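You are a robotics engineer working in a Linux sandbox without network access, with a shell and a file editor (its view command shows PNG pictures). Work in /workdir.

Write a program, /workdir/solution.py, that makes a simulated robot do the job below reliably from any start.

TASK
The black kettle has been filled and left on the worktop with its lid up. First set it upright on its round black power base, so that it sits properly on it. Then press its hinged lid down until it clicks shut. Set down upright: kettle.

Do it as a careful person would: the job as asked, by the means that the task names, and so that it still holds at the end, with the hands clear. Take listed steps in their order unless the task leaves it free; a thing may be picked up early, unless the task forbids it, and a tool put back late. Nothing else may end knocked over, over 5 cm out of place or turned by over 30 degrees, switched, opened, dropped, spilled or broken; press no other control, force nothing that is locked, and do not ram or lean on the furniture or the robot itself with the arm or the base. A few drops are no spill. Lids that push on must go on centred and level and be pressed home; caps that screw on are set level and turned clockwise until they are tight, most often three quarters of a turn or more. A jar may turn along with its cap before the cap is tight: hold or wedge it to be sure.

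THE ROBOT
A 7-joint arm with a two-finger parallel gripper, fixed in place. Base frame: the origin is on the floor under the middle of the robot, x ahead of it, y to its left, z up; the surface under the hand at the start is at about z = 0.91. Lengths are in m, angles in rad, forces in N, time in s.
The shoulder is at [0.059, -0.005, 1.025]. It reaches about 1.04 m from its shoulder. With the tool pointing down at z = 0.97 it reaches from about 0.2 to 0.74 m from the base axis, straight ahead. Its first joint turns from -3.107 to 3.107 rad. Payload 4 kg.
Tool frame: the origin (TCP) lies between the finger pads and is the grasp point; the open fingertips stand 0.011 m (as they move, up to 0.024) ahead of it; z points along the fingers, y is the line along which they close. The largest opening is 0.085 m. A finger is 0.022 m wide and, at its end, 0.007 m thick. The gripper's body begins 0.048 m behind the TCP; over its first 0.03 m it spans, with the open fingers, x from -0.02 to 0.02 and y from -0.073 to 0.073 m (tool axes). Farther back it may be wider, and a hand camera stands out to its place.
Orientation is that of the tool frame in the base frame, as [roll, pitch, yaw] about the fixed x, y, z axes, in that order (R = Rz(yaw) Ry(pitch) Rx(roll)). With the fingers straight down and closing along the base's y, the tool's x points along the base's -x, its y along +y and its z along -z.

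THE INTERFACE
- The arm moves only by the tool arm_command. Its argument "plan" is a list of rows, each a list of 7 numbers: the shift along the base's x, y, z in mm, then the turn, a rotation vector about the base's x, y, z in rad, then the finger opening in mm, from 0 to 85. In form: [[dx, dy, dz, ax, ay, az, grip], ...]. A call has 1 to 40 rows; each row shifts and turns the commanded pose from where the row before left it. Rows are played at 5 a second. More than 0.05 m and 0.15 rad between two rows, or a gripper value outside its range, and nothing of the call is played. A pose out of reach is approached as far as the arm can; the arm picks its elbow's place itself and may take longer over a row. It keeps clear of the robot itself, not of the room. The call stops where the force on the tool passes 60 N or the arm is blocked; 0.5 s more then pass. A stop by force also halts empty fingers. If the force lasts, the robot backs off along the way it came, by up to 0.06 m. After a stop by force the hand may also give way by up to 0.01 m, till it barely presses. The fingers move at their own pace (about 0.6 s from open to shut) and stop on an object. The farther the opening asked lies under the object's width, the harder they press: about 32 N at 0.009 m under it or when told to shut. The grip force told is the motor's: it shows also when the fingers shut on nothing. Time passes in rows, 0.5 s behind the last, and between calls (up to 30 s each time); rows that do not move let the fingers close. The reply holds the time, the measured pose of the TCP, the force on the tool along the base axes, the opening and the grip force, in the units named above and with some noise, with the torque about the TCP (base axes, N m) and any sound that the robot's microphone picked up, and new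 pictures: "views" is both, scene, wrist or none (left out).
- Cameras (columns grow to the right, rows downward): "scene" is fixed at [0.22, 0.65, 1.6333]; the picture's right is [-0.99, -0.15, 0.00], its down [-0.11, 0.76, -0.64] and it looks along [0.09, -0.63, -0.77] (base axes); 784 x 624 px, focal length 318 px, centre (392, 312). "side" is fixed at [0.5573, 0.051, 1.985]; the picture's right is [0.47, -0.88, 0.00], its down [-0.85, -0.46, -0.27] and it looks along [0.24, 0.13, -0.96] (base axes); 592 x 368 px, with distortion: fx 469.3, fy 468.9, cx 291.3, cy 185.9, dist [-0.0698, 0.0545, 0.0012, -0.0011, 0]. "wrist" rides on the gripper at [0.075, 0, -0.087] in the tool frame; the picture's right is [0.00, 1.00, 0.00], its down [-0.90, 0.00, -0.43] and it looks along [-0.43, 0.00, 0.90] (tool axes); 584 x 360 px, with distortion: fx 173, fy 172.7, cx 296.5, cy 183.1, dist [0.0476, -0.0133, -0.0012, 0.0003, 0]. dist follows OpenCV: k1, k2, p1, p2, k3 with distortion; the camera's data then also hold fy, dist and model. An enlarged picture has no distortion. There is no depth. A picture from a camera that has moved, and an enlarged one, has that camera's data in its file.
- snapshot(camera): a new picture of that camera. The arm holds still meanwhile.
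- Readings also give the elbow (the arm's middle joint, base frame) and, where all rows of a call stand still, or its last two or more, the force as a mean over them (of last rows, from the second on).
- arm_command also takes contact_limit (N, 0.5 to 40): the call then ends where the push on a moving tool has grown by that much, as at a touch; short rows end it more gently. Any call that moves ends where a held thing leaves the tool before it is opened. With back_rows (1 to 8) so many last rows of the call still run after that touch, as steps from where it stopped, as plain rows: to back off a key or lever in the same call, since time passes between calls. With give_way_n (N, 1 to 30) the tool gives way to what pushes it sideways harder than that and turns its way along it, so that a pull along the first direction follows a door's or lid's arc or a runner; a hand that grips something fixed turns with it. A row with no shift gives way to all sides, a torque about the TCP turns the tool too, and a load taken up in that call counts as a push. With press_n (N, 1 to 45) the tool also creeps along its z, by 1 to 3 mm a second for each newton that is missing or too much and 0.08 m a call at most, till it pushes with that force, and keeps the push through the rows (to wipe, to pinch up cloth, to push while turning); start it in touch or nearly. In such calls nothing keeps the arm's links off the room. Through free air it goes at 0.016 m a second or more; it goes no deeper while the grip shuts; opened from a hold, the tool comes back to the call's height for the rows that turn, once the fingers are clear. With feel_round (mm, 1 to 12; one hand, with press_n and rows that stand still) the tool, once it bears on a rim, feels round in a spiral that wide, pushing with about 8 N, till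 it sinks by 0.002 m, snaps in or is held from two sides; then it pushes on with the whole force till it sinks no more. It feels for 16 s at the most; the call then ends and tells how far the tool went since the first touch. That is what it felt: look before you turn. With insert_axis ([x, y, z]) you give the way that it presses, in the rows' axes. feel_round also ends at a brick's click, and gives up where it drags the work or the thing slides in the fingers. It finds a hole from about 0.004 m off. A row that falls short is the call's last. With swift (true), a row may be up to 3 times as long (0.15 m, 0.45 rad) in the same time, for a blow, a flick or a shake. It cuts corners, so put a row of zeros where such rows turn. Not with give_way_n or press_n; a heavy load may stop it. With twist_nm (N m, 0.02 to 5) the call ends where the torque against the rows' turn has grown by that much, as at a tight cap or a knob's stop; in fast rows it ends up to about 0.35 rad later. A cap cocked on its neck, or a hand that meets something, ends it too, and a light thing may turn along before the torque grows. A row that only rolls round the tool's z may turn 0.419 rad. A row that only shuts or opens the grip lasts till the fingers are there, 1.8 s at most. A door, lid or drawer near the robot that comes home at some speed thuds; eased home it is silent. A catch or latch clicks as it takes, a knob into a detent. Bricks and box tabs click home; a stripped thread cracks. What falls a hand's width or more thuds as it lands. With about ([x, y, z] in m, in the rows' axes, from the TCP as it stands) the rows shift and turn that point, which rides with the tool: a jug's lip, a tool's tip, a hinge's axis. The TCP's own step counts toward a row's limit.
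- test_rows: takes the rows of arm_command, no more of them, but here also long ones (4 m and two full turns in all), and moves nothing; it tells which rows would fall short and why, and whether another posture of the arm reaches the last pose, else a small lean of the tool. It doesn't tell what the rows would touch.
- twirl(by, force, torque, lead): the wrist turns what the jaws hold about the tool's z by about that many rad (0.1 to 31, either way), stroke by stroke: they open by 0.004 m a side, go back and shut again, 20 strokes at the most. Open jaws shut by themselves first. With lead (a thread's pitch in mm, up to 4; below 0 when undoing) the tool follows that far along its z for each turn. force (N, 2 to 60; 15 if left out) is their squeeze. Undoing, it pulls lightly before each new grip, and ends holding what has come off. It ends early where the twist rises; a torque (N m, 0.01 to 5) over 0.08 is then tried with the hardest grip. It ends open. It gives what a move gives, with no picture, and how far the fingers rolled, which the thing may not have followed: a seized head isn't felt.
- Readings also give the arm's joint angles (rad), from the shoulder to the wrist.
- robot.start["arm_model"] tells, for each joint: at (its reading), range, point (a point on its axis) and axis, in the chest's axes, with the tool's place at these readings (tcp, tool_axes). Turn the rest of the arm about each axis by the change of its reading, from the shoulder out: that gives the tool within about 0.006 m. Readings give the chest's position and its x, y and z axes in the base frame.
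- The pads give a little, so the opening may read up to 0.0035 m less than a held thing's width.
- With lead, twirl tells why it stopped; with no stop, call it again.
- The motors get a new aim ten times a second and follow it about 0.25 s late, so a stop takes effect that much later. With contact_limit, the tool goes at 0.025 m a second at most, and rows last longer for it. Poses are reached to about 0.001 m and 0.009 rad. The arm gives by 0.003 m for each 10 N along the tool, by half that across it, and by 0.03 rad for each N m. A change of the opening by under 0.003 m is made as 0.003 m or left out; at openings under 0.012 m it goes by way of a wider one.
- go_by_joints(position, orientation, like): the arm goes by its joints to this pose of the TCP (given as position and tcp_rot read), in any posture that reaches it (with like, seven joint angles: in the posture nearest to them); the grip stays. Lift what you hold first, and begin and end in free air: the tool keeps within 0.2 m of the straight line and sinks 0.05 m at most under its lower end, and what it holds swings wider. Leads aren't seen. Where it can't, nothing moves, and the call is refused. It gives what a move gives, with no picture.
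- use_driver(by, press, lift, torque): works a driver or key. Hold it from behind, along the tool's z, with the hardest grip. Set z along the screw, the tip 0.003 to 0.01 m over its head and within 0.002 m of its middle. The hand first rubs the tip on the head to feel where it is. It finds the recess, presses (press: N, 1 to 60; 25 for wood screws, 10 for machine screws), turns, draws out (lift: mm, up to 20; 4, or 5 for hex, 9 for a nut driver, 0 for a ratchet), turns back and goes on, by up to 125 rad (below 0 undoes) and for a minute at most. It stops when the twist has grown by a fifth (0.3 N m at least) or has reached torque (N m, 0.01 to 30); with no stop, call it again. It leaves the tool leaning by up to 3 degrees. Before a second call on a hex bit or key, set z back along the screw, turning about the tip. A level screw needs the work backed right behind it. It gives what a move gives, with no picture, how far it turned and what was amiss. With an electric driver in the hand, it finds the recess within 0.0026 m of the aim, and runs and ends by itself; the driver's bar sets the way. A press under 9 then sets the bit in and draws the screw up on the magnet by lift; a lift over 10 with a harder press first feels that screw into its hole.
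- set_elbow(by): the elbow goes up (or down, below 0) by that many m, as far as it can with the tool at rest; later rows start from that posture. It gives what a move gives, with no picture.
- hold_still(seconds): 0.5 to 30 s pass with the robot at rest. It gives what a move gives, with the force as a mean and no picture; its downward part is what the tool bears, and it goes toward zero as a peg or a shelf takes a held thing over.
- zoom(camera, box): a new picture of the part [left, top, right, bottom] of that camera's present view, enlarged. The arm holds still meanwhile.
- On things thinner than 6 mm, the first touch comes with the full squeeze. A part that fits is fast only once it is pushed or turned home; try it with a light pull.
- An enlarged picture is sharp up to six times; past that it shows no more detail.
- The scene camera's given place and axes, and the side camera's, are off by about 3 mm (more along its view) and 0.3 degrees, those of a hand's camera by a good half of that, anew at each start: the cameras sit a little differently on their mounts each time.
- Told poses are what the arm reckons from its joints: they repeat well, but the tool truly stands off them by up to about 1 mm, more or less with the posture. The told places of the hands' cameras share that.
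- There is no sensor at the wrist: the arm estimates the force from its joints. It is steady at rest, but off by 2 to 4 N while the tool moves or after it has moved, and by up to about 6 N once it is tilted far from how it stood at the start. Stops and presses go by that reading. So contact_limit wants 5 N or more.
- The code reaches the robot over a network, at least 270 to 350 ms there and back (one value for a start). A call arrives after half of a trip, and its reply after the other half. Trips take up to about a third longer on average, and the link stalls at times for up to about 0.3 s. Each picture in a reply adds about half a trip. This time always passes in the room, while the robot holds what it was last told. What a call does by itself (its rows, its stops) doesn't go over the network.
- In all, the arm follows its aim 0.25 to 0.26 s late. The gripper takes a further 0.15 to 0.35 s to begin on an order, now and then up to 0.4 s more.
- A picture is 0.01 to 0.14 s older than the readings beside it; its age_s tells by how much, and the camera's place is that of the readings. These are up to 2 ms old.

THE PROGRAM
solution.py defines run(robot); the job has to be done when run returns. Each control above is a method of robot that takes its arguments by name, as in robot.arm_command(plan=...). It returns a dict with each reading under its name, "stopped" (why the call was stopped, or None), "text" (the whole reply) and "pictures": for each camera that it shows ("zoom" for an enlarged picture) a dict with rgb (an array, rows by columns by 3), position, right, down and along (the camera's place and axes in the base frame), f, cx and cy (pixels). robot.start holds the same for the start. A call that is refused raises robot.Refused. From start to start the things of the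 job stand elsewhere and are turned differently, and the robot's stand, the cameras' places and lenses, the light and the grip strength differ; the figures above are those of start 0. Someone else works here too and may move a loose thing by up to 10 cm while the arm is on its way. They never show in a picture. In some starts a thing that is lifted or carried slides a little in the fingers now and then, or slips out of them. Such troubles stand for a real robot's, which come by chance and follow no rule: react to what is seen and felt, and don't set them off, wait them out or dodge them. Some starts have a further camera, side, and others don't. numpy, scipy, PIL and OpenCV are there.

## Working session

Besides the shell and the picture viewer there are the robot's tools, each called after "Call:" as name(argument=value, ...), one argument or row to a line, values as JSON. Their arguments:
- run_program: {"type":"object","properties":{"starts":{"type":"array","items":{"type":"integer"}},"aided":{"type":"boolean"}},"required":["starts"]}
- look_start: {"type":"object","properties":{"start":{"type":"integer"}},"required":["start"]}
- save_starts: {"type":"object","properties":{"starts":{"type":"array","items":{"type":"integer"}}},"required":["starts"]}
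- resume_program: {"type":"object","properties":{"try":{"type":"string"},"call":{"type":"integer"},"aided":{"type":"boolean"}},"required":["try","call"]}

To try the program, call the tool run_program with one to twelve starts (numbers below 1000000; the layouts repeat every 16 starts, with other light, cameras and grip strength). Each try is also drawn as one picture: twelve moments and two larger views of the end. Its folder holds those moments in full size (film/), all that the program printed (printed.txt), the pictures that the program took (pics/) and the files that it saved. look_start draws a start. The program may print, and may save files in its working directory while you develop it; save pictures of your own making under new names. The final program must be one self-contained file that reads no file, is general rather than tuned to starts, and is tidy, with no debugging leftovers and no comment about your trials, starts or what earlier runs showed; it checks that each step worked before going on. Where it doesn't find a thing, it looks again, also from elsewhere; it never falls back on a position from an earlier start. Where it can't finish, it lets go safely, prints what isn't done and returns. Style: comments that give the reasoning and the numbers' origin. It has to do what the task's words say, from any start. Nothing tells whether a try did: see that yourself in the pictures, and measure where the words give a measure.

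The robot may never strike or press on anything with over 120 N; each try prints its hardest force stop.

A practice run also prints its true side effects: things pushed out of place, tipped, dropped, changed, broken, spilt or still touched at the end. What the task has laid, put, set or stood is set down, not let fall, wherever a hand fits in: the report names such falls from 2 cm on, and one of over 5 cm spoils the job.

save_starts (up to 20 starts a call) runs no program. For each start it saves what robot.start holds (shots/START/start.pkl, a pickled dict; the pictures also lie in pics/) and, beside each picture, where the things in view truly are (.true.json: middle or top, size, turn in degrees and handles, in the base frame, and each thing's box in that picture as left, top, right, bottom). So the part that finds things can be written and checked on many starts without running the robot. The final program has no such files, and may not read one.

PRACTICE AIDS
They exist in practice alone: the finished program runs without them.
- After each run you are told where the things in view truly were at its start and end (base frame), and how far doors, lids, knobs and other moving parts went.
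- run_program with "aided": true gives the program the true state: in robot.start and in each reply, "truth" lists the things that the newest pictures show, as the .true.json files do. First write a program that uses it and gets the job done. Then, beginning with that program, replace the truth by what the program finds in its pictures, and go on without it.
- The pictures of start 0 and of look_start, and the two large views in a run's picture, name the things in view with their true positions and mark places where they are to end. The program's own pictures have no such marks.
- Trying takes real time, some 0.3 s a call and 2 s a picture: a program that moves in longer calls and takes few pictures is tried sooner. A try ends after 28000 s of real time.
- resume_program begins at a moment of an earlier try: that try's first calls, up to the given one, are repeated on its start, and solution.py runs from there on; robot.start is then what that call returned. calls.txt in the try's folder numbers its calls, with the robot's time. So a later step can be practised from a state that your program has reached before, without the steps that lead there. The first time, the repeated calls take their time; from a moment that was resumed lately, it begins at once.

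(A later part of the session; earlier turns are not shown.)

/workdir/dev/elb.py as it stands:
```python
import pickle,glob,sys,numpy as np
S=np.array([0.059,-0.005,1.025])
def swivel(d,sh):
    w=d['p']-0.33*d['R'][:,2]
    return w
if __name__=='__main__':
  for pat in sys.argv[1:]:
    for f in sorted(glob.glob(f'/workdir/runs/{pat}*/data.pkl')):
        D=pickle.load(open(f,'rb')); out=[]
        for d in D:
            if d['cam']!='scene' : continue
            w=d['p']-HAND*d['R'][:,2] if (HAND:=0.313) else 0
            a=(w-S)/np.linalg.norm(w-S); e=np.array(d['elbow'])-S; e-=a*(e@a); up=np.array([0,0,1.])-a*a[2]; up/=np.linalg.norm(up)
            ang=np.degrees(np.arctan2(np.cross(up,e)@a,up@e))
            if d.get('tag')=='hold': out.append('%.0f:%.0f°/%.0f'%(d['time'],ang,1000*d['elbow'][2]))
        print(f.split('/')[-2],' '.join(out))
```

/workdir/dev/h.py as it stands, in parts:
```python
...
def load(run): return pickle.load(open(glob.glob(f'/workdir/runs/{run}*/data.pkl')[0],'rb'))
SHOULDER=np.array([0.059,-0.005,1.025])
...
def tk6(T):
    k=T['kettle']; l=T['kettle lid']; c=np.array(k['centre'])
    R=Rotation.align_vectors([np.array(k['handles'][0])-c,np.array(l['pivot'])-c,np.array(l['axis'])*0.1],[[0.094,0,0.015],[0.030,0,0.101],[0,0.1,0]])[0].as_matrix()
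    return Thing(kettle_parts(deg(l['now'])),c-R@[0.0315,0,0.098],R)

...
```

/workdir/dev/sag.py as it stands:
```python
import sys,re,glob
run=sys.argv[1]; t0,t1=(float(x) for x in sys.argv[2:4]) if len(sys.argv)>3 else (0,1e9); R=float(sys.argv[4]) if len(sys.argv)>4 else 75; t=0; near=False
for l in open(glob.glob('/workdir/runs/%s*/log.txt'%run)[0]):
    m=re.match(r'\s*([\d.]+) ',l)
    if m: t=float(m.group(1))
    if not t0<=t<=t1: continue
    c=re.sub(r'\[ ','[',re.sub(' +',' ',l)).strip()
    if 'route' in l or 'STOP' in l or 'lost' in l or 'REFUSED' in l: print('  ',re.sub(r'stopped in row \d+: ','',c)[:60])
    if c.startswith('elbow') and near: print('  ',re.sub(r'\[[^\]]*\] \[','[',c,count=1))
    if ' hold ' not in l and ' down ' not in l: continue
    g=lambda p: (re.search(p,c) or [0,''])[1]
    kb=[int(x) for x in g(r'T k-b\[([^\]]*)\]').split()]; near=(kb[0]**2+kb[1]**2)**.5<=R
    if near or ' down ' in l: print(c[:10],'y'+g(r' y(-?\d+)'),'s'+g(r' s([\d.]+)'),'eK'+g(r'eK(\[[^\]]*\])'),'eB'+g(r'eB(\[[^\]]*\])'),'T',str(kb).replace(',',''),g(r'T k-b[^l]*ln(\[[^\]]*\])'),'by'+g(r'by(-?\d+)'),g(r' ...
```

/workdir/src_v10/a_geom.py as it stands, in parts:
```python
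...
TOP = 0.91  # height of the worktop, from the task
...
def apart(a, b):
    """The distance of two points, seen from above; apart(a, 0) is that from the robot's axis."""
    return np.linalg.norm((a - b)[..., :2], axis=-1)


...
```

```bash
cd /workdir && python3 dev/elb.py 066; for r in 066_start308 066_start311; do echo "== $r"; python3 dev/sag.py $r 0 1000 400 | cut -c1-135; done
```

```text
066_start125 55:-12°/1377 61:-11°/1393 69:-11°/1397 79:-11°/1399 87:-11°/1400 94:-12°/1391 101:-13°/1386 108:-13°/1380 114:-15°/1370 121:-15°/1364 128:-16°/1356 137:-17°/1350 144:-19°/1342 150:-20°/1334 157:-20°/1327 163:-21°/1313 169:-21°/1318 177:-22°/1325 246:-64°/1205 251:-56°/1237 255:-56°/1238 332:-20°/1285 336:-21°/1287 342:-54°/1228 345:-53°/1230 349:-55°/1232
066_start308 58:3°/1358 64:2°/1372 67:2°/1374 76:1°/1401 188:-14°/1367 193:-15°/1382 204:-13°/1403 212:-11°/1415 221:-12°/1413 229:-24°/1391 235:-25°/1379 242:-29°/1363 249:-30°/1350 254:-54°/1275 258:-55°/1259
066_start311 106:5°/1391 111:4°/1405 121:4°/1417 125:4°/1422 136:3°/1428 146:-10°/1418 155:-31°/1379 162:-34°/1364 168:-45°/1324 175:-52°/1295 178:-53°/1280 183:-55°/1266 186:-55°/1258
066_start317 56:-11°/1379 62:-10°/1394 70:-11°/1395 79:-11°/1399 86:-12°/1394 94:-13°/1386 100:-14°/1382 107:-14°/1376 113:-15°/1370 120:-15°/1364 126:-16°/1359 132:-17°/1354 140:-17°/1347 146:-18°/1339 152:-18°/1322 158:-19°/1315 165:-19°/1322 172:-20°/1329 179:-25°/1325 185:-26°/1325 191:-25°/1334 258:-65°/1207 262:-67°/1206 267:-56°/1243 270:-57°/1244
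== 066_start308
   23.6 route [-154.0, 136.0, 121.0] [-55.0, 23.0, 121.0] 0.0 0
58.3 hold  y175 s0.66 eK[1 0 -1] eB[0 4] T [-189 318 4] [2.6 1.2] by-22 F[-1 0 0] g43.7/19 q3 -0.1
63.6 hold  y-174 s0.59 eK[1 1 -6] eB[-1 4] T [-188 336 24] [2.1 -0.4] by-22 F[1 -1 -13] g44.4/24 q3 -0.1
67.2 hold  y-175 s0.63 eK[1 0 -6] eB[-1 4] T [-186 335 45] [0.7 0.1] by-22 F[0 -1 -15] g44.4/23 q3 -0.1
   elbow -0.086 [-0.2 0.6 -0.1 1.5 2.1 -1.4 -0.5] dz 0.0 tcp [0. 0. -0.2] 72.1
76.0 hold  y168 s0.62 eK[2 1 -6] eB[-1 4] T [-180 282 43] [-0.5 0.1] by-22 F[2 -1 -13] g44.0/23 q3 -0.
   elbow -0.091 [-0.5 0.6 -0.6 1.7 2.3 -0.9 -0.7] dz -0.024 tcp [-14.5 7.4 -37.2] 81.3
   STOP the held thing left the tool; the commanded pose is now
   84.4 lost K [732 123 1001] y161 ln[4.5 3.6] s0.62 B s0.61 k-
84.4 down  y161 s0.62 eK[39 -27 53] eB[-1 4] T [-189 286 38] [-18. -23.5] by-22 F[1 -2 -3] g40.0/3 q3 
   152.4 route [-154.0, 136.0, 106.0] [-55.0, 23.0, 106.0] 0.0 
188.0 hold y171 s0.69 eK[1 0 -1] eB[0 4] T [-211 300 3] [2.4 1.3] by-22 F[-1 1 -1] g43.7/19 q3 0.4
193.3 hold y169 s0.68 eK[1 0 -4] eB[0 4] T [-209 292 38] [3.1 0.7] by-22 F[0 -2 -15] g43.7/23 q3 0.5
   elbow -0.088 [0.1 0.6 0.5 1.7 1.9 -1.5 -0.3] dz 0.0 tcp [-0.1 0. 0.1] 199.2
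203.5 hold y149 s0.67 eK[2 1 -4] eB[-1 4] T [-191 241 42] [-0. 0.1] by-22 F[1 -1 -14] g43.7/24 q3 0.5
   elbow -0.088 [0.2 0.4 0.5 1.8 1.7 -1.2 -0.5] dz 0.0 tcp [0.2 0. 0.3] 207.8
212.2 hold y128 s0.57 eK[2 2 -4] eB[-1 4] T [-173 190 42] [0.7 -0.1] by-22 F[0 -2 -14] g43.7/24 q3 0.5
   elbow -0.089 [0.3 0.4 0.5 1.9 1.5 -0.9 -0.5] dz 0.0 tcp [0.1 -0.1 0.5] 216.6
221.4 hold y105 s0.50 eK[-1 2 -6] eB[-1 4] T [-155 138 42] [0.4 0.7] by-22 F[1 0 -15] g43.7/24 q3 0.5
   elbow -0.089 [0.7 0.5 0.9 1.9 1.2 -0.6 -0.6] dz -0.014 tcp [0.4 -0.6 -0.3] 225.8
228.6 hold y105 s0.52 eK[-1 2 -5] eB[-1 1] T [-132 110 43] [2. 0.7] by-22 F[1 0 -16] g43.7/23 q3 0.9
   elbow -0.074 [0.6 0.5 0.9 1.9 1.2 -0.7 -0.7] dz 0.0 tcp [0. 0. 0.] 232.4
235.2 hold y106 s0.52 eK[0 3 -5] eB[-1 1] T [-104 81 44] [2.1 1.5] by-22 F[1 -1 -14] g43.7/23 q3 0.8
   elbow -0.072 [0.5 0.6 0.9 1.8 1.3 -0.8 -0.7] dz -0.004 tcp [0.3 -0.4 -0.7] 238.8
241.7 hold y106 s0.48 eK[-1 4 -7] eB[0 2] T [-80 54 43] [2.3 0.8] by-22 F[1 -1 -14] g43.7/23 q3 0.9
   elbow -0.064 [0.4 0.6 0.9 1.7 1.3 -0.8 -0.8] dz 0.0 tcp [0. 0. 0.1] 245.2
248.7 hold y103 s0.53 eK[1 6 -7] eB[0 1] T [-63 20 42] [3.6 0.9] by-22 F[2 1 -15] g42.5/20 q3 0.9
   elbow -0.06 [0.5 0.9 1.3 1.6 1.2 -1.2 -0.9] dz -0.061 tcp [-0.3 0.9 1.8] 251.8
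254.2 hold y104 s0.48 eK[0 4 -6] eB[0 1] T [-32 6 44] [3.2 0.7] by-22 F[1 0 -16] g42.5/18 q3 1.3
257.7 hold y107 s0.49 eK[-1 4 -6] eB[0 1] T [1 -2 42] [2.1 0.6] by-22 F[2 0 -16] g42.9/18 q3 1.2
   STOP the force on the tool changed by as much as was asked; 
263.4 down y107 s0.49 eK[0 5 -6] eB[0 1] T [1 -3 20] [3. 0.5] by-22 F[2 3 -8] g42.9/18 q3 
   STOP the force on the tool changed by as much as was asked; 
== 066_start311
   71.1 route [-158.0, 111.0, 106.0] [-59.0, -1.0, 106.0] 0.0 0
105.7 hold y160 s0.68 eK[2 0 0] eB[2 -2] T [-230 224 0] [0.4 0.1] by144 F[1 0 2] g45.2/16 q3 -0.1
111.2 hold y161 s0.72 eK[1 0 -1] eB[2 -2] T [-227 225 40] [0.9 -0.5] by144 F[2 -1 -13] g45.2/17 q3 -0.1
   elbow -0.096 [-0.4 0.4 -0.1 1.8 -1.1 1.2 2.8] dz 0.0 tcp [0. 0. 0.] 116.4
121.1 hold y148 s0.67 eK[2 0 -3] eB[2 -2] T [-197 191 19] [0.1 -1. ] by144 F[1 -1 -12] g44.9/18 q3 -0.2
125.4 hold y148 s0.66 eK[3 0 -1] eB[2 -2] T [-198 190 40] [-0.4 -0.1] by144 F[0 0 -12] g45.2/18 q3 -0.2
   elbow -0.091 [-0.4 0.3 -0.2 1.9 -1.4 0.9 2.7] dz 0.0 tcp [0. -0.5 0.3] 131.3
136.3 hold y119 s0.65 eK[2 -1 -2] eB[2 -2] T [-179 139 37] [0.1 -0.7] by144 F[-2 -1 -14] g44.9/19 q3 -0.1
   elbow -0.09 [0.2 0.3 0.2 2. -2.1 0.5 2.9] dz -0.0 tcp [-0.1 -0.3 0.1] 142.3
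146.4 hold y107 s0.64 eK[2 -1 -2] eB[1 -2] T [-159 109 43] [0.6 -0. ] by144 F[-1 0 -11] g44.9/19 q3 0.5
   elbow -0.09 [0.9 0.5 1.1 2. -2.1 0.6 2.5] dz -0.027 tcp [0.7 -1.4 2.4] 151.2
154.9 hold y108 s0.63 eK[3 -1 -2] eB[1 -2] T [-139 82 36] [0.7 -2.6] by144 F[2 0 -12] g43.9/16 q3 1.1
   elbow -0.061 [0.8 0.6 1.1 1.9 -2.1 0.6 2.5] dz -0.001 tcp [0.2 0.1 -0.4] 158.6
161.6 hold y106 s0.59 eK[4 -1 -2] eB[0 -1] T [-113 53 39] [0.3 -0.2] by144 F[0 0 -12] g43.9/16 q3 1.1
   elbow -0.057 [0.8 0.7 1.3 1.9 -2.1 0.9 2.4] dz -0.03 tcp [0.8 0.4 1.2] 165.2
168.1 hold y105 s0.57 eK[5 -1 -2] eB[1 -2] T [-89 25 40] [0.6 -0.2] by144 F[0 0 -13] g43.9/16 q3 1.2
   elbow -0.025 [0.7 0.8 1.2 1.8 -2.1 0.9 2.3] dz -0.001 tcp [0.1 0. 0. ] 171.0
174.6 hold y107 s0.53 eK[3 1 -3] eB[1 -2] T [-64 -3 40] [0.3 -0.7] by144 F[-2 1 -11] g43.9/16 q3 1.3
178.4 hold y107 s0.55 eK[4 0 -4] eB[1 -2] T [-33 -2 41] [1. -0.] by144 F[-1 -1 -11] g43.9/16 q3 1.3
183.1 hold y105 s0.55 eK[-1 -1 -3] eB[1 -2] T [-2 -1 41] [0.7 0.1] by144 F[0 0 -13] g43.9/16 q3 1.2
186.4 hold y105 s0.52 eK[1 0 -3] eB[1 -2] T [1 -2 31] [1.3 0.3] by144 F[0 1 -14] g43.9/16 q3 1.2
   STOP the force on the tool changed by as much as was asked; 
191.3 down y105 s0.52 eK[-1 -1 -3] eB[1 -2] T [3 -2 18] [1.7 0.7] by144 F[-1 2 -8] g43.9/16 q3 
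   STOP the force on the tool changed by as much as was asked; 
```

```bash
cd /workdir/dev && cat > w5.py <<'E'
from u3 import *
run=sys.argv[1]; t0,t1=map(float,sys.argv[2:4])
r=type('R',(),{})(); r.start=pickle.load(open('/workdir/shots/13/start.pkl','rb'))
for d in load(run):
    if d.get('tag') in('hold','ready') and t0<d['time']<t1 and d['cam']=='scene':
        K=tk6(d['truth']); h=(d['p']-K.foot)@K.axes; w=d['p']-0.3095*d['R'][:,2]
        print('%5.1f %s tcp z %.1f foot z %.1f hold %s pitch %.1f wrist r %.3f z %.3f elbow z %.3f kettle r %.3f'%(d['time'],d['tag'],(d['p'][2]-TOP)*1000,(K.foot[2]-TOP)*1000,(h*1000).round(0),np.degrees(np.arcsin(-d['R'][2,2])),apart(w,SHOULDER),w[2],d['elbow'][2],apart(K.foot,SHOULDER)))
E
python3 w5.py 066_start125 140 360; echo; python3 w5.py 066_start317 135 280; echo;  python3 w5.py 064_start125 120 165; python3 w5.py 064_start13 135 170
```

```text
144.1 hold tcp z 142.9 foot z 31.9 hold [124.  -2. 110.] pitch 29.5 wrist r 0.542 z 1.205 elbow z 1.342 kettle r 0.814
150.3 hold tcp z 142.3 foot z 30.8 hold [123.  -2. 111.] pitch 30.5 wrist r 0.556 z 1.209 elbow z 1.334 kettle r 0.826
156.7 hold tcp z 140.6 foot z 30.0 hold [123.  -2. 111.] pitch 30.5 wrist r 0.567 z 1.208 elbow z 1.327 kettle r 0.838
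162.9 hold tcp z 132.7 foot z 23.2 hold [124.  -2. 110.] pitch 31.1 wrist r 0.585 z 1.203 elbow z 1.313 kettle r 0.857
169.4 hold tcp z 133.2 foot z 23.2 hold [124.  -2. 111.] pitch 31.3 wrist r 0.577 z 1.204 elbow z 1.318 kettle r 0.863
176.7 hold tcp z 132.1 foot z 22.5 hold [124.  -2. 111.] pitch 32.0 wrist r 0.565 z 1.206 elbow z 1.325 kettle r 0.869
233.1 ready tcp z 120.2 foot z 20.8 hold [128.  85. 103.] pitch 27.5 wrist r 0.516 z 1.173 elbow z 1.244 kettle r 0.872
245.6 hold tcp z 121.2 foot z 21.8 hold [125.  -6.  98.] pitch 27.7 wrist r 0.585 z 1.175 elbow z 1.205 kettle r 0.870
250.9 hold tcp z 120.4 foot z 22.1 hold [124.  -5.  98.] pitch 31.6 wrist r 0.586 z 1.193 elbow z 1.237 kettle r 0.872
254.6 hold tcp z 120.6 foot z 22.1 hold [125.  -5.  99.] pitch 32.1 wrist r 0.587 z 1.195 elbow z 1.238 kettle r 0.873
319.3 ready tcp z 119.7 foot z 19.6 hold [128.  87. 103.] pitch 28.0 wrist r 0.563 z 1.175 elbow z 1.319 kettle r 0.877
332.2 hold tcp z 121.2 foot z 20.8 hold [124.  -5.  99.] pitch 27.6 wrist r 0.613 z 1.175 elbow z 1.285 kettle r 0.876
335.5 hold tcp z 121.8 foot z 23.0 hold [124.  -5.  99.] pitch 30.3 wrist r 0.614 z 1.188 elbow z 1.287 kettle r 0.875
341.5 hold tcp z 118.7 foot z 21.5 hold [124.  -5.  99.] pitch 31.1 wrist r 0.616 z 1.189 elbow z 1.228 kettle r 0.882
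345.0 hold tcp z 119.3 foot z 21.0 hold [124.  -5.  98.] pitch 31.2 wrist r 0.616 z 1.190 elbow z 1.230 kettle r 0.880
348.8 hold tcp z 119.7 foot z 21.1 hold [125.  -5.  99.] pitch 33.1 wrist r 0.611 z 1.199 elbow z 1.232 kettle r 0.881

139.5 hold tcp z 127.9 foot z 27.7 hold [124.  -1.  99.] pitch 34.2 wrist r 0.538 z 1.212 elbow z 1.347 kettle r 0.817
145.8 hold tcp z 125.9 foot z 27.1 hold [125.  -1.  99.] pitch 33.7 wrist r 0.550 z 1.207 elbow z 1.339 kettle r 0.827
152.0 hold tcp z 122.7 foot z 22.9 hold [124.  -2.  99.] pitch 33.0 wrist r 0.574 z 1.201 elbow z 1.322 kettle r 0.844
158.0 hold tcp z 122.2 foot z 22.9 hold [124.  -2.  99.] pitch 32.6 wrist r 0.585 z 1.199 elbow z 1.315 kettle r 0.854
164.7 hold tcp z 122.1 foot z 23.1 hold [125.  -2.  99.] pitch 32.9 wrist r 0.573 z 1.200 elbow z 1.322 kettle r 0.861
171.5 hold tcp z 120.4 foot z 22.5 hold [124.  -2.  99.] pitch 33.3 wrist r 0.561 z 1.200 elbow z 1.329 kettle r 0.869
178.9 hold tcp z 125.7 foot z 30.2 hold [125.  -1. 100.] pitch 34.9 wrist r 0.563 z 1.213 elbow z 1.325 kettle r 0.872
185.0 hold tcp z 124.4 foot z 26.7 hold [124.  -1. 100.] pitch 37.3 wrist r 0.565 z 1.222 elbow z 1.325 kettle r 0.870
190.6 hold tcp z 135.0 foot z 37.4 hold [124.  -1.  99.] pitch 36.4 wrist r 0.556 z 1.229 elbow z 1.334 kettle r 0.863
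245.9 ready tcp z 121.8 foot z 20.2 hold [127.  85. 102.] pitch 27.5 wrist r 0.501 z 1.175 elbow z 1.248 kettle r 0.866
258.3 hold tcp z 122.0 foot z 21.5 hold [124.  -2.  98.] pitch 27.6 wrist r 0.574 z 1.175 elbow z 1.207 kettle r 0.865
261.7 hold tcp z 120.4 foot z 24.7 hold [124.  -2.  98.] pitch 31.1 wrist r 0.579 z 1.190 elbow z 1.206 kettle r 0.867
266.7 hold tcp z 126.1 foot z 32.1 hold [124.  -2.  98.] pitch 30.6 wrist r 0.570 z 1.194 elbow z 1.243 kettle r 0.872
270.1 hold tcp z 125.6 foot z 30.8 hold [124.  -2.  98.] pitch 32.6 wrist r 0.575 z 1.203 elbow z 1.244 kettle r 0.877

121.7 hold tcp z 147.7 foot z 29.6 hold [122.  -4. 116.] pitch 22.2 wrist r 0.522 z 1.175 elbow z 1.299 kettle r 0.811
127.4 hold tcp z 148.0 foot z 29.7 hold [123.  -4. 117.] pitch 22.8 wrist r 0.539 z 1.178 elbow z 1.262 kettle r 0.825
130.8 hold tcp z 146.8 foot z 30.0 hold [123.  -4. 117.] pitch 22.8 wrist r 0.557 z 1.177 elbow z 1.254 kettle r 0.840
134.2 hold tcp z 148.2 foot z 30.8 hold [123.  -4. 117.] pitch 21.9 wrist r 0.577 z 1.174 elbow z 1.239 kettle r 0.855
137.9 hold tcp z 147.5 foot z 31.0 hold [122.  -4. 116.] pitch 21.2 wrist r 0.564 z 1.169 elbow z 1.249 kettle r 0.861
141.6 hold tcp z 142.8 foot z 26.2 hold [123.  -4. 117.] pitch 21.7 wrist r 0.555 z 1.167 elbow z 1.265 kettle r 0.867
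148.2 hold tcp z 142.5 foot z 26.2 hold [123.  -4. 117.] pitch 22.3 wrist r 0.553 z 1.170 elbow z 1.283 kettle r 0.871
155.8 hold tcp z 150.0 foot z 31.9 hold [123.  -4. 117.] pitch 21.5 wrist r 0.555 z 1.173 elbow z 1.243 kettle r 0.878
159.3 hold tcp z 146.7 foot z 30.1 hold [123.  -4. 117.] pitch 24.3 wrist r 0.558 z 1.184 elbow z 1.259 kettle r 0.873
137.2 hold tcp z 130.3 foot z 30.0 hold [124.  -4. 100.] pitch 31.0 wrist r 0.564 z 1.200 elbow z 1.241 kettle r 0.854
140.7 hold tcp z 128.6 foot z 29.1 hold [124.  -5. 100.] pitch 31.2 wrist r 0.560 z 1.199 elbow z 1.271 kettle r 0.858
144.4 hold tcp z 129.6 foot z 30.3 hold [124.  -4. 100.] pitch 31.6 wrist r 0.557 z 1.202 elbow z 1.307 kettle r 0.862
151.1 hold tcp z 128.9 foot z 30.6 hold [124.  -4. 100.] pitch 32.5 wrist r 0.562 z 1.205 elbow z 1.276 kettle r 0.867
155.2 hold tcp z 125.8 foot z 23.9 hold [123.  -4. 101.] pitch 34.0 wrist r 0.579 z 1.209 elbow z 1.278 kettle r 0.873
158.1 hold tcp z 125.8 foot z 24.0 hold [123.  -4. 102.] pitch 34.1 wrist r 0.578 z 1.209 elbow z 1.280 kettle r 0.871
163.8 hold tcp z 138.2 foot z 26.3 hold [121.  -6. 107.] pitch 34.0 wrist r 0.556 z 1.221 elbow z 1.269 kettle r 0.851
166.6 hold tcp z 135.5 foot z 26.2 hold [122.  -6. 108.] pitch 33.2 wrist r 0.554 z 1.215 elbow z 1.270 kettle r 0.850
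```

```bash
cd /workdir; ls; ls src src_v10; wc -l src_v10/*.py; diff -r src src_v10 | head -80
```

```text
dev
final_v1.py
final_v2.py
final_v3.py
m.png
m1.png
m_scene.png
m_side.png
pics
runs
shots
solution.py
src
src_old
src_v10
src_v2
src_v3
src_v4
src_v5
src_v6
src_v7
src_v8
src_v9
start0
tab.py
src:
a_geom.py
b_shapes.py
c_view.py
d_find.py
e_arm.py
f_job.py

src_v10:
a_geom.py
b_shapes.py
c_view.py
d_find.py
e_arm.py
f_job.py
   80 src_v10/a_geom.py
   83 src_v10/b_shapes.py
  175 src_v10/c_view.py
  132 src_v10/d_find.py
  196 src_v10/e_arm.py
  547 src_v10/f_job.py
 1213 total
diff -r src/f_job.py src_v10/f_job.py
23,28c23,24
< 
< # With the base far out, the kettle takes about all the torque that the shoulder has, and sags. Swinging the elbow
< # aside eases that by a fifth. It goes to the left, as on the right the forearm would line up with the hand, where
< # the wrist's joints wander to their stops.
< FAR = 0.86
< ELBOW_OUT = deg(-55)
---
> FAR = 0.86  # with the base farther out than this, the kettle takes about all the torque that the shoulder has
> ELBOW_OUT = deg(55)  # swung aside so far, the elbow shares that load among three joints and stays clear of the pans
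228,230c224,225
<     def get_ready(self, pose, opening, elbows=()):
<         """Comes down just short of a pose at the kettle, and makes sure from there that the kettle hasn't moved.
<         The elbow stands at the first of the given angles that the arm finds a way to, or else on top."""
---
>     def get_ready(self, pose, opening, elbow_out=0.0):
>         """Comes down just short of a pose at the kettle, and makes sure from there that the kettle hasn't moved."""
235c230
<         if not (any(arm.swing(*above, angle) for angle in (*elbows, 0.0)) or arm.move(above) and arm.at(*above)):
---
>         if not (arm.swing(*above, elbow_out) or arm.swing(*above) or arm.move(above) and arm.at(*above)):
250c245
<     def approach(self, grasp, opening, elbows=()):
---
>     def approach(self, grasp, opening, elbow_out=0.0):
253c248
<         if not self.get_ready(grasp, opening, elbows):
---
>         if not self.get_ready(grasp, opening, elbow_out):
463,465c458
<         # The elbow starts as far out as the wrist allows at the handle; a little is enough to settle the side.
<         elbows = [angle for angle in (ELBOW_OUT, 0.6 * ELBOW_OUT) if arm.posture(*kettle.pose(LIFT), angle) is not None]
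<         if not self.approach(LIFT_ENTRY, ENTRY_GAP, [*elbows, ELBOW_OUT / 4] if apart(base.foot, 0) > FAR else []):
---
>         if not self.approach(LIFT_ENTRY, ENTRY_GAP, ELBOW_OUT if apart(base.foot, 0) > FAR else 0.0):
```

```bash
cd /workdir; mkdir -p src_left; cp src/*.py src_left/; cp src_v10/*.py src/; cat src/e_arm.py
```

```text
# ----------------------------------------------------------------------------------------------------------------------
# The arm. A pose is a pair: the TCP and the tool's axes as the columns of a matrix.
# ----------------------------------------------------------------------------------------------------------------------

# Free moves keep the hand in the layer of air above the open lid (1.23 when the kettle is on its base) and under the
# cooker hood (1.535, from 0.38 off the robot's axis) and the wall cupboards (1.43, from 0.62 off it).
FLOOR = 1.24
CEILING = (0.34, 0.38, 0.54, 0.60), (1.70, 1.52, 1.52, 1.41)  # distances from the axis, and the height allowed there
HIGH = 1.28  # the TCP's height in that layer


def aim(azimuth, pitch, roll=0.0):
    """Tool axes for fingers that point along the azimuth and down by the pitch, with the camera on top."""
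    forward = level(azimuth) * np.cos(pitch) - UP * np.sin(pitch)
    across = level(azimuth - np.pi / 2)
    return np.column_stack([np.cross(across, forward), across, forward]) @ turn(roll * UP)


def backed(pose, by=0.09):
    """The pose drawn back, level, from where the fingers point."""
    return pose[0] - by * level(bearing(pose[1][:, 2])), pose[1]


class Arm:
    """Moves, readings and pictures."""

    def __init__(self, robot):
        self.robot, self.reading, self.model = robot, robot.start, robot.start['arm_model']
        self.grip = 85  # the opening last asked for, in mm
        self.clicked = False  # whether a click has been heard
        self.chest = np.array(robot.start['chest position'])
        shoulder, elbow, wrist = np.array(self.model['point'])[[1, 3, 5]]
        self.shoulder = shoulder + self.chest
        self.upper, self.fore, self.hand = np.linalg.norm(np.diff([shoulder, elbow, wrist, self.model['tcp']], axis=0),
                                                          axis=1)
        self.bulk = np.vstack([*hand_parts(0.085), 0.055 * BALL - self.hand * UP])  # the hand and the wrist joint
        self.cameras = {name: View(robot.start['pictures'][name]) for name in ('wrist', 'scene')}
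        self.wrist_eye = (self.cameras['wrist'].eye - self.tcp) @ self.axes
        self.wrist_axes = self.cameras['wrist'].axes @ self.axes
        # The scene camera is said to be off by 0.3 degrees and 3 mm, together 0.007 rad at its distance.
        self.scene_skew, self.scene_error = np.zeros(2), 0.007

    @property
    def tcp(self):
        return np.array(self.reading['position'])

    @property
    def axes(self):
        return Rotation.from_euler('xyz', self.reading['tcp_rot']).as_matrix()

    @property
    def gap(self):
        return self.reading['finger_gap']

    def at(self, tcp, axes):
        return np.linalg.norm(self.tcp - tcp) < 0.02 and np.linalg.norm(turn_between(self.axes, axes)) < 0.1

    def call(self, control, **arguments):
        reply = getattr(self.robot, control)(**arguments)
        self.reading = {**self.reading, **reply}
        self.clicked |= any(line.startswith('heard') and 'click' in line for line in reply['text'].splitlines())
        return reply

    def forward(self, joints):
        """The pose for these joint angles, or the poses for many sets of them."""
        tcp, axes = np.array(self.model['tcp']), np.array(self.model['tool_axes']).T
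        for i in reversed(range(7)):
            point = self.model['point'][i]
            step = turn(np.multiply.outer(joints[..., i] - self.model['at'][i], self.model['axis'][i]))
            tcp, axes = point + (step @ (tcp - point)[..., None])[..., 0], step @ axes
        return tcp + self.chest, axes

    def posture(self, tcp, axes, elbow_out=0.0):
        """Joint angles for a pose, with the elbow on top or swung aside by an angle; None if it is out of reach."""
        reach = tcp - self.hand * axes[:, 2] - self.shoulder
        length = np.linalg.norm(reach)
        if not 0.262 < length < self.upper + self.fore - 0.008:  # short of the elbow's stop, and of full stretch
            return None
        elbow = np.arccos((length ** 2 - self.upper ** 2 - self.fore ** 2) / (2 * self.upper * self.fore))
        lean = np.arccos(reach[2] / length) - np.arcsin(self.fore * np.sin(elbow) / length)
        upper = turn(elbow_out * reach / length) @ turn(bearing(reach) * UP) @ turn([0, lean, 0])
        shoulder = Rotation.from_matrix(upper).as_euler('ZYZ') * [1, 1, -1] if elbow_out else (bearing(reach), lean, 0)
        rest = turn([0, -elbow, 0]) @ upper.T @ axes @ turn(np.pi * UP)
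        wrists = [(np.arctan2(-s * rest[1, 2], s * rest[0, 2]), s * np.arccos(np.clip(rest[2, 2], -1, 1)),
                   np.arctan2(-s * rest[2, 1], -s * rest[2, 0])) for s in (1, -1)]
        wrist = min(wrists, key=lambda w: w[0] ** 2 + w[2] ** 2)  # of the two, the less twisted
        return np.r_[shoulder, elbow, wrist] if abs(wrist[1]) < 1.8 else None  # the wrist bends to 2.04

    def reaches(self, *poses):
        return all(self.posture(*pose) is not None for pose in poses)

    def in_reach(self, poses):
        """The first poses of a path, as far as the arm can follow them, and back off, without a leap of its joints."""
        reached, last = [], None
        for pose in poses:
            joints = self.posture(*pose)
            if joints is None or not self.reaches(backed(pose)) or reached and abs(joints - last).max() > 0.6:
                break
            reached, last = [*reached, pose], joints
        return reached

    def move(self, *poses, speed=0.15, grip=None, rest=1, **guard):
        """Goes straight through the poses and stands still for some rows. False if the arm was stopped."""
        self.grip = self.grip if grip is None else grip
        rows, tcp, axes = [], self.tcp, self.axes
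        for next_tcp, next_axes in poses:
            shift, spin = next_tcp - tcp, turn_between(axes, next_axes)
            # Five rows a second; at the top speed a row is 0.03 m or 0.12 rad, within the 0.05 and 0.15 allowed.
            count = int(max(np.linalg.norm(shift), np.linalg.norm(spin) / 4) / (speed / 5)) + 1
            rows += [[*(1000 * shift / count).tolist(), *(spin / count).tolist(), self.grip]] * count
            tcp, axes = next_tcp, next_axes
        rows += [[0, 0, 0, 0, 0, 0, self.grip]] * rest
        replies = (self.call('arm_command', plan=rows[i:i + 40], **guard) for i in range(0, len(rows), 40))
        return not any(reply['stopped'] for reply in replies)

    def shift(self, by, **how):
        return self.move((self.tcp + by, self.axes), **how)

        self.move(grip=opening, rest=6)  # the fingers begin up to 0.75 s late and need up to 0.6 s

    def keep_elbow(self, angle):
        """Swings the elbow back to this angle from the top, if it has drifted up or down by more than 2 cm."""
        along = unit(self.tcp - self.hand * self.axes[:, 2] - self.shoulder)  # to the wrist; it is nearly level
        elbow = self.reading['elbow'] - self.shoulder
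        middle = along * (elbow @ along)
        rise = middle[2] + np.linalg.norm(elbow - middle) * np.cos(angle) - elbow[2]
        if abs(rise) > 0.02:
            self.call('set_elbow', by=rise)

    def intrusion(self, tcp, axes):
        """How far the hand sticks out of the free layer, for one pose or many."""
        points = tcp[..., None, :] + self.bulk @ np.swapaxes(axes, -1, -2)
        height = points[..., 2]
        return np.maximum(FLOOR - height, height - np.interp(apart(points, 0), *CEILING)).max(-1).clip(0)

    def detour(self, goal):
        """The postures to pass on the way to the goal's, as few as keep the hand in the free layer; [] if none do."""
        start = np.array(self.reading['joint angles'])
        low, high = np.array(self.model['range']).T
        allowed = self.intrusion(*self.forward(np.array([start, goal]))).max() + 0.005

        def stops(bends):
            line = np.linspace(start, goal, len(bends) // 7 + 2)[1:-1]
            return np.vstack([start, np.clip(line + bends.reshape(-1, 7), low + 0.05, high - 0.05), goal])

        def intrusions(bends):
            way = stops(bends)
            return self.intrusion(*self.forward(np.linspace(way[:-1], way[1:], 9).reshape(-1, 7)))

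        for count in range(4):
            bends = np.zeros(7 * count)
            if count:  # bending the way by a radian costs as much as 5 mm of intrusion
                bends = least_squares(lambda b: np.r_[intrusions(b), 0.005 * b], bends, max_nfev=25).x
            if intrusions(bends).max() < allowed:
                return stops(bends)[1:]
        return []

    def swing(self, tcp, axes, elbow_out=0.0):
        """Goes to a pose by the joints, so as to arrive in a known posture. False if it isn't there afterwards."""
        goal = self.posture(tcp, axes, elbow_out)
        way = [] if goal is None else self.detour(goal)
        with suppress(self.robot.Refused):
            for count, joints in enumerate(way, 1):
                position, orientation = (tcp, axes) if count == len(way) else self.forward(joints)
                if self.call('go_by_joints', position=position.tolist(), like=joints.tolist(),
                             orientation=Rotation.from_matrix(orientation).as_euler('xyz').tolist())['stopped']:
                    break
        return self.at(tcp, axes)

    def view(self, camera, around=None, radius=0.0):
        """A list with a new view, whole or enlarged to a ball round a point; empty if that ball isn't in sight."""
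        lens = self.cameras[camera]
        if camera == 'wrist':
            lens.eye, lens.axes = self.tcp + self.axes @ self.wrist_eye, self.wrist_axes @ self.axes.T
        if around is None:
            picture = self.call('snapshot', camera=camera)['pictures'][camera]
        else:
            pixels = lens.project(around + radius * BALL)
            low, high = np.clip([pixels.min(0), pixels.max(0)], 0, lens.rgb.shape[1::-1])
            if (high - low).min() < 20:
                return []
            picture = self.call('zoom', camera=camera, box=[int(x) for x in (*low, *high)])['pictures']['zoom']
        parts = [part @ self.axes.T + self.tcp for part in hand_parts(self.gap)]
        if camera == 'wrist':
            return [View(picture, 0.005, parts[:5])]  # its mount is better but nearer; it sees the fingers and palm
        joints = [self.tcp - self.hand * self.axes[:, 2], np.array(self.reading['elbow']), self.shoulder]
        parts += [np.vstack([a + 0.065 * BALL, b + 0.065 * BALL]) for a, b in zip(joints, joints[1:])]  # the links
        view = View(picture, self.scene_error, parts)
        view.centre += view.f * self.scene_skew
        return [view]

    def views(self, around=None, radius=0.0):
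        return self.view('wrist', around, radius) + self.view('scene', around, radius)
```

```bash
cd /workdir; sed -n 1,290p src/f_job.py
```

```text
# ----------------------------------------------------------------------------------------------------------------------
# The job. Grips are tool poses in the kettle's frame, and openings are in mm.
# ----------------------------------------------------------------------------------------------------------------------

# The filled kettle weighs 14.5 N and so twists its handle with 1.8 N m, too much for the pads' friction. The hand
# therefore comes from the side that has no switch and rolls until the bar lies slantwise between the pads, bearing
# on an upper edge of one and a lower edge of the other. Wedged so, the bar holds the jaws about 44 mm apart.
GRIP_POINT = np.array([0.1255, 0, 0.10])  # the middle of the handle's straight part
BAR_LEAN = deg(1.4)  # by so much that part leans towards the body
LIFT = (GRIP_POINT + 0.003 * aim(deg(-90), deg(30))[:, 2], aim(deg(-90), deg(30), deg(-35)))
LIFT_ENTRY = (LIFT[0], aim(deg(-90), deg(30), deg(-15)))  # rolled less, the bar passes freely between the fingers
ENTRY_GAP, LOOSE_GAP, LIFT_GAP = 47, 49, 39  # no wider than needed, as the inner finger passes close to the body

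# The shut fingertips (24 mm ahead of the TCP) have their lower edge (11 mm down) on the knob of the lid, which rests
# 3 mm ajar. The hand points only slightly down, as there is no room for it upright under the cupboards.
PRESS_AXES = aim(deg(-90), deg(25))
PRESS = (np.array([-0.013, -0.006, 0.228]) + PRESS_AXES @ (0.011, 0, -0.024), PRESS_AXES)

CARRY = RIM + 0.015  # the foot's height on the way: it clears the rim even after a slide, and cannot fall far
SWEEP = RIM + 0.004  # lower than a 6 mm cord on the rim, so that the foot pushes that cord off the seat
FAR = 0.86  # with the base farther out than this, the kettle takes about all the torque that the shoulder has
ELBOW_OUT = deg(55)  # swung aside so far, the elbow shares that load among three joints and stays clear of the pans


class Unfinished(Exception):
    """The job cannot go on; the text says why."""


def behind_lid(angle, off):
    """The shut fingertips this far behind the lid when it is open by this angle: 8 cm up it, and beside its knob."""
    axes = aim(deg(-90), deg(20))
    return HINGE + turn([0, angle, 0]) @ (-0.08, 0.025, off) - 0.024 * axes[:, 2], axes


def upright(place, yaw, height):
    """A planned place of the kettle, with its foot this high above the worktop."""
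    return Thing([], np.r_[place[:2], TOP + height], turn(yaw * UP))


def leg(start, end, step=0.02):
    """Upright places from one to another, at the latter's height. The handle never swings round the far side."""
    def from_outward(kettle):
        return (kettle.yaw - bearing(kettle.foot)) % (2 * np.pi)

    spin = from_outward(end) - from_outward(start) + bearing(end.foot) - bearing(start.foot)
    count = int(max(apart(start.foot, end.foot), 0.15 * abs(spin)) / step) + 1  # the hand is 0.15 off the axis
    return [upright(start.foot + s * (end.foot - start.foot), start.yaw + s * spin, end.foot[2] - TOP)
            for s in np.arange(1, count + 1) / count]


class Job:
    """What is known of the scene, and the steps of the job."""

    def __init__(self, robot):
        self.arm = Arm(robot)
        self.kettle = self.base = self.worktop = self.cord = self.kettle_views = None
        self.lid = LID_UP  # the lid's angle, as last seen
        self.hold = None  # while the kettle is held: the tool's pose in its frame
        self.misjudged = 0.0  # by how much the pictures put the held kettle too high
        self.base_place = None  # where the base was when the route was planned
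        self.base_gone = False  # whether it has left that place since
        self.proof = 25  # so many points of its outline (a quarter) must be in view to call it missing
        self.sweep_height = SWEEP
        self.on_base = False
        self.placings = self.corrections = self.presses = 0

    @property
    def sweeping(self):
        """Whether a cord is to be pushed off the seat. Pushing one that is caught would only drag and tip the base."""
        return self.cord is not None and self.cord.loose

    @property
    def cord_caught(self):
        return self.cord is not None and not self.cord.loose

    def work(self):
        """Looks and does the next open step, until the kettle is seen seated and its lid down after a click."""
        self.draw_in()
        for _ in range(12):  # a plain job takes three rounds; the rest are for turning the kettle and for mishaps
            self.look()
            self.on_base = self.seated()
            if not self.on_base and self.liftable(self.kettle):
                self.place()
            elif not self.on_base:
                self.swivel()
            elif self.lid or not self.arm.clicked:
                self.shut_lid()
            else:
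                return
        raise Unfinished('too many attempts')

    # Free moves

    def draw_in(self):
        """Brings the hand up into the free layer, near the robot, where there is no hood above it."""
        arm = self.arm
        inward = 0.33 * level(bearing(arm.tcp))
        if not arm.move((inward + arm.tcp[2] * UP, arm.axes), (inward + HIGH * UP, arm.axes)):
            self.rise()

    def overhead(self, tcp, axes):
        """The pose in the free layer that is most like this one: drawn in, turned outward or flatter as need be."""
        askew = wrap(bearing(axes[:, 2]) - bearing(tcp))
        across = unit(np.cross(axes[:, 2], UP))
        options = [(abs(radius - apart(tcp, 0)) + 0.15 * abs(share * askew) + 0.05 * flatter, radius, share, flatter)
                   for radius in np.arange(0.38, 0.621, 0.02) for share in (0, 0.15, 0.3, 0.5)
                   for flatter in deg([0, 10, 20, 30, 40])]
        for _, radius, share, flatter in sorted(options):
            pose = radius * level(bearing(tcp)) + HIGH * UP, turn(-share * askew * UP) @ turn(flatter * across) @ axes
            if not self.arm.intrusion(*pose) and self.arm.reaches(pose):
                return pose
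        raise Unfinished('the arm cannot get above the kettle')

    def rise(self):
        arm = self.arm
        if arm.tcp[2] < HIGH - 0.02 and not arm.move(self.overhead(arm.tcp, arm.axes)):
            raise Unfinished('the way up is blocked')

    def withdraw(self):
        """Leaves the handle backwards and a little upwards, which keeps the hand off the pans."""
        self.arm.move(backed((self.arm.tcp + 0.035 * UP, self.arm.axes)), speed=0.06)
        self.rise()

    def overlook(self, target, aside=0.0):
        """Points the wrist camera at the target from about 0.3 m short of it, swung aside about the robot's axis."""
        self.rise()
        poses = []
        for farther in (0, 0.06):  # the arm may find no way to a pose close to itself
            distance = np.clip(apart(target, 0) - 0.3, 0.42, 0.62) + farther
            tcp = distance * level(bearing(target) + aside) + HIGH * UP
            sight = target - tcp - 0.1 * UP  # the camera is 0.1 above and 0.05 behind the TCP
            # It looks 25 degrees below the fingers; taking off only 15 leaves the target just above them.
            pitch = np.clip(np.arctan2(-sight[2], apart(sight, 0) + 0.05) - deg(15), deg(25), deg(50))
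            poses.append((tcp, aim(bearing(sight), pitch)))
        if not (any(self.arm.swing(*pose) for pose in poses) or self.arm.move(poses[0])):
            raise Unfinished('the arm cannot get to where it would look from')

    # Looking

    def look(self):
        """Finds kettle and base where they were last seen, or else anywhere in reach."""
        if not (self.kettle and self.find_kettle() and self.find_base()):
            self.survey()
            if not (self.find_kettle() and self.find_base()):
                raise Unfinished('the kettle or its base cannot be made out')

    def survey(self):
        """Looks round, in one direction after another, until both show roughly."""
        grid = plane(np.array([0.3, 0, TOP]), 0.9)
        views = []
        for direction in deg([-10, -55, 35, -100, 80]):
            self.overlook(0.75 * level(direction) + TOP * UP)
            views = views[:-1] + self.arm.views()  # all wrist views so far, and the newest of the scene
            known = self.base if self.base and self.base.support > FOUND else None
            self.kettle = search_kettle(views, grid, self.lid, known)
            self.base = search_base(views, grid, self.kettle)
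            self.log('survey')
            if min(self.kettle.support, self.base.support) > (FOUND + CHANCE) / 2:  # a closer look follows
                return
        raise Unfinished('the kettle or its base is nowhere in sight')

    def find_kettle(self):
        """Looks closely at the kettle and its lid, from up to three sides."""
        middle = self.kettle.foot + 0.13 * UP
        grid = plane(np.r_[middle[:2], TOP], 0.15)  # someone may have moved it by 0.1
        for aside in (0, 0.35, -0.35):
            self.overlook(middle, aside)
            views = self.arm.views(middle, 0.3)
            up, down = (search_kettle(views, grid, lid, self.base, self.kettle) for lid in (LID_UP, 0.0))
            self.log('find', up.support, up.top_support, down.support)
            # A raised lid may show faintly against the tiles, so the fit of the whole has a say as well.
            is_up = up.top_support + 2 * (up.support - down.support) > 0.12
            kettle, lid = (up, LID_UP) if is_up else (down, 0.0)
            if kettle.support > FOUND:
                self.kettle, self.lid, self.kettle_views = kettle, lid, views
                self.arm.clicked &= not is_up  # whatever clicked, it wasn't the lid's catch
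                self.log('kettle')
                return True
        return False

    def find_base(self):
        """Looks closely at the base and what is round it, from up to three sides."""
        arm = self.arm
        # Under the kettle it shows as a narrow ring; the hand then stands aside, not to hide it from the scene camera.
        for aside in (0.3, 0, -0.3) if apart(self.kettle.foot, self.base.foot) < OVERLAP else (0, -0.3, 0.3):
            self.overlook(self.base.foot, aside)
            kettle, wide = self.kettle, arm.views()
            base, cord = search_base(wide, plane(self.base.foot, 0.15), kettle), self.cord
            if apart(kettle.foot, base.foot) < OVERLAP:
                # Fitted together, the two share the cameras' errors, and the one's offset from the other is exact.
                views = arm.views((kettle.foot + base.foot) / 2 + 0.12 * UP, 0.24) + self.kettle_views
                pairs = [(kettle.copy(), guess) for guess in (base, self.base.copy())]
                for pair in pairs:
                    fit(pair, [RAISED, LYING], views, reaches=NARROW)
                kettle, base = max(pairs, key=lambda pair: pair[0].support + pair[1].support)
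            else:
                views = arm.views(base.foot, 0.14)
                fit([base], [LYING], views, [kettle])
                cord = cord_on_seat(views[0], base, kettle) if views else None
            if base.support > FOUND:
                self.kettle, self.base, self.cord = kettle, base, cord
                self.worktop = Worktop(wide + wide[:1], base, kettle)  # the wrist view is nearer, and votes twice
                self.log('base')
                return True
            self.log('no base', base.support)
        return False

    def seated(self):
        """Whether the kettle sits in the seat. With an edge on the 6 mm rim or on the cord, it leans by 2.2 degrees
        or more; with the lid down, its outline tells the lean less well. If the cord is caught, or it leans even after
        a second placing, what lies under it cannot be cleared, and the middle of the seat is the best there is."""
        lean = 6 if self.cord_caught or self.placings > 1 else 1.5 if self.lid else 2.8
        return apart(self.kettle.foot, self.base.foot) < IN_SEAT and self.kettle.tilt < deg(lean)

    # Getting to the kettle

    def liftable(self, kettle):
        """Whether the arm can reach the lifting grip on a kettle that stands so, and leave it again."""
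        grasp = kettle.pose(LIFT)
        return self.arm.reaches(grasp, backed(grasp))

    def get_ready(self, pose, opening, elbow_out=0.0):
        """Comes down just short of a pose at the kettle, and makes sure from there that the kettle hasn't moved."""
        arm, kettle = self.arm, self.kettle
        ready = backed(kettle.pose(pose))
        self.rise()
        above = self.overhead(*ready)
        if not (arm.swing(*above, elbow_out) or arm.swing(*above) or arm.move(above) and arm.at(*above)):
            raise Unfinished('the arm cannot get above the kettle')
        if not arm.move(ready, grip=opening, contact_limit=15):  # moving and tilting put the reading off by 4 + 6 N
            return False
        seen = kettle.copy()
        skews = refit(seen, arm.views(kettle.foot + 0.13 * UP, 0.2), self.base)
        if seen.support < FOUND or apart(seen.foot, kettle.foot) > 0.015:  # more than the earlier look can be off
            self.log('moved', seen.support, (seen.foot - kettle.foot) * 1000)
            return False
        kettle.foot, kettle.axes, kettle.support = seen.foot, seen.axes, seen.support
        # From so near, the wrist camera places the kettle to a millimetre or two, and that aligns the scene camera.
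        arm.scene_skew, arm.scene_error = arm.scene_skew + skews[-1], 0.002
        self.log('ready')
        return True

    def approach(self, grasp, opening, elbow_out=0.0):
        """Slides the open fingers round the handle. Where they touch something, they come back."""
        arm, kettle = self.arm, self.kettle
        if not self.get_ready(grasp, opening, elbow_out):
            return False
        # 8 N is twice the reading's error in motion, and about what it takes to slide the kettle.
        if arm.move(backed(kettle.pose(grasp), 0.05), rest=0) and arm.move(kettle.pose(grasp), contact_limit=8):
            return True
        arm.move(backed(kettle.pose(grasp)))
        return False

    # Turning the kettle on the worktop, where its handle points so that the lifting grip is out of reach

    def plan_swivel(self):
        """A plain grip on the bar, and the places through which it can drag the kettle round, as far as needed or
        as one grip reaches."""
        kettle = self.kettle
        pivot = kettle.foot - 0.02 * level(kettle.yaw)  # dragged by its handle, it turns about a point past its axis

        def swung(angle):
            return upright(pivot + 0.02 * level(kettle.yaw + angle), kettle.yaw + angle, kettle.foot[2] - TOP)

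        angles = np.arange(0, 2 * np.pi, deg(5)) - (kettle.yaw - bearing(kettle.foot)) % (2 * np.pi)
        margin = ndimage.distance_transform_edt([self.liftable(swung(angle)) for angle in angles])
        if not margin.any():
            raise Unfinished('the kettle stands out of reach')
        goal = min(angles[margin >= min(5, margin.max())], key=abs)  # 25 degrees inside what can be lifted
        way = [swung(angle) for angle in np.linspace(0, goal, int(abs(goal) / deg(8)) + 2)]
        plans = []
        for side, pitch in product(deg(np.arange(-90, 101, 10)), deg([25, 40, 50])):
            axes = turn([0, -BAR_LEAN, 0]) @ aim(np.pi + side, pitch)
            grasp = GRIP_POINT - 0.006 * axes[:, 2], axes
            poses = self.arm.in_reach(place.pose(grasp) for place in way)
            if len(poses) > 1:
                # Turn far, with fingers that point away from the robot and keep clear of the kettle's body.
                short = abs(goal) * (len(way) - len(poses)) / (len(way) - 1)
                askew = max(abs(wrap(bearing(axes[:, 2]) - bearing(kettle.foot))) for _, axes in poses)
                cost = 3 * short + askew + 2 * max(0, abs(side) - deg(70)) + abs(pitch - deg(40))
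                plans.append((cost, grasp, way[1:len(poses)]))
        if not plans:
            raise Unfinished('the handle points where the arm cannot reach it')
        return min(plans, key=lambda plan: plan[0])[1:]

    def swivel(self):
        """Pinches the bar, which a gap of its own width confirms, and drags the kettle round by it."""
        arm, kettle = self.arm, self.kettle
```

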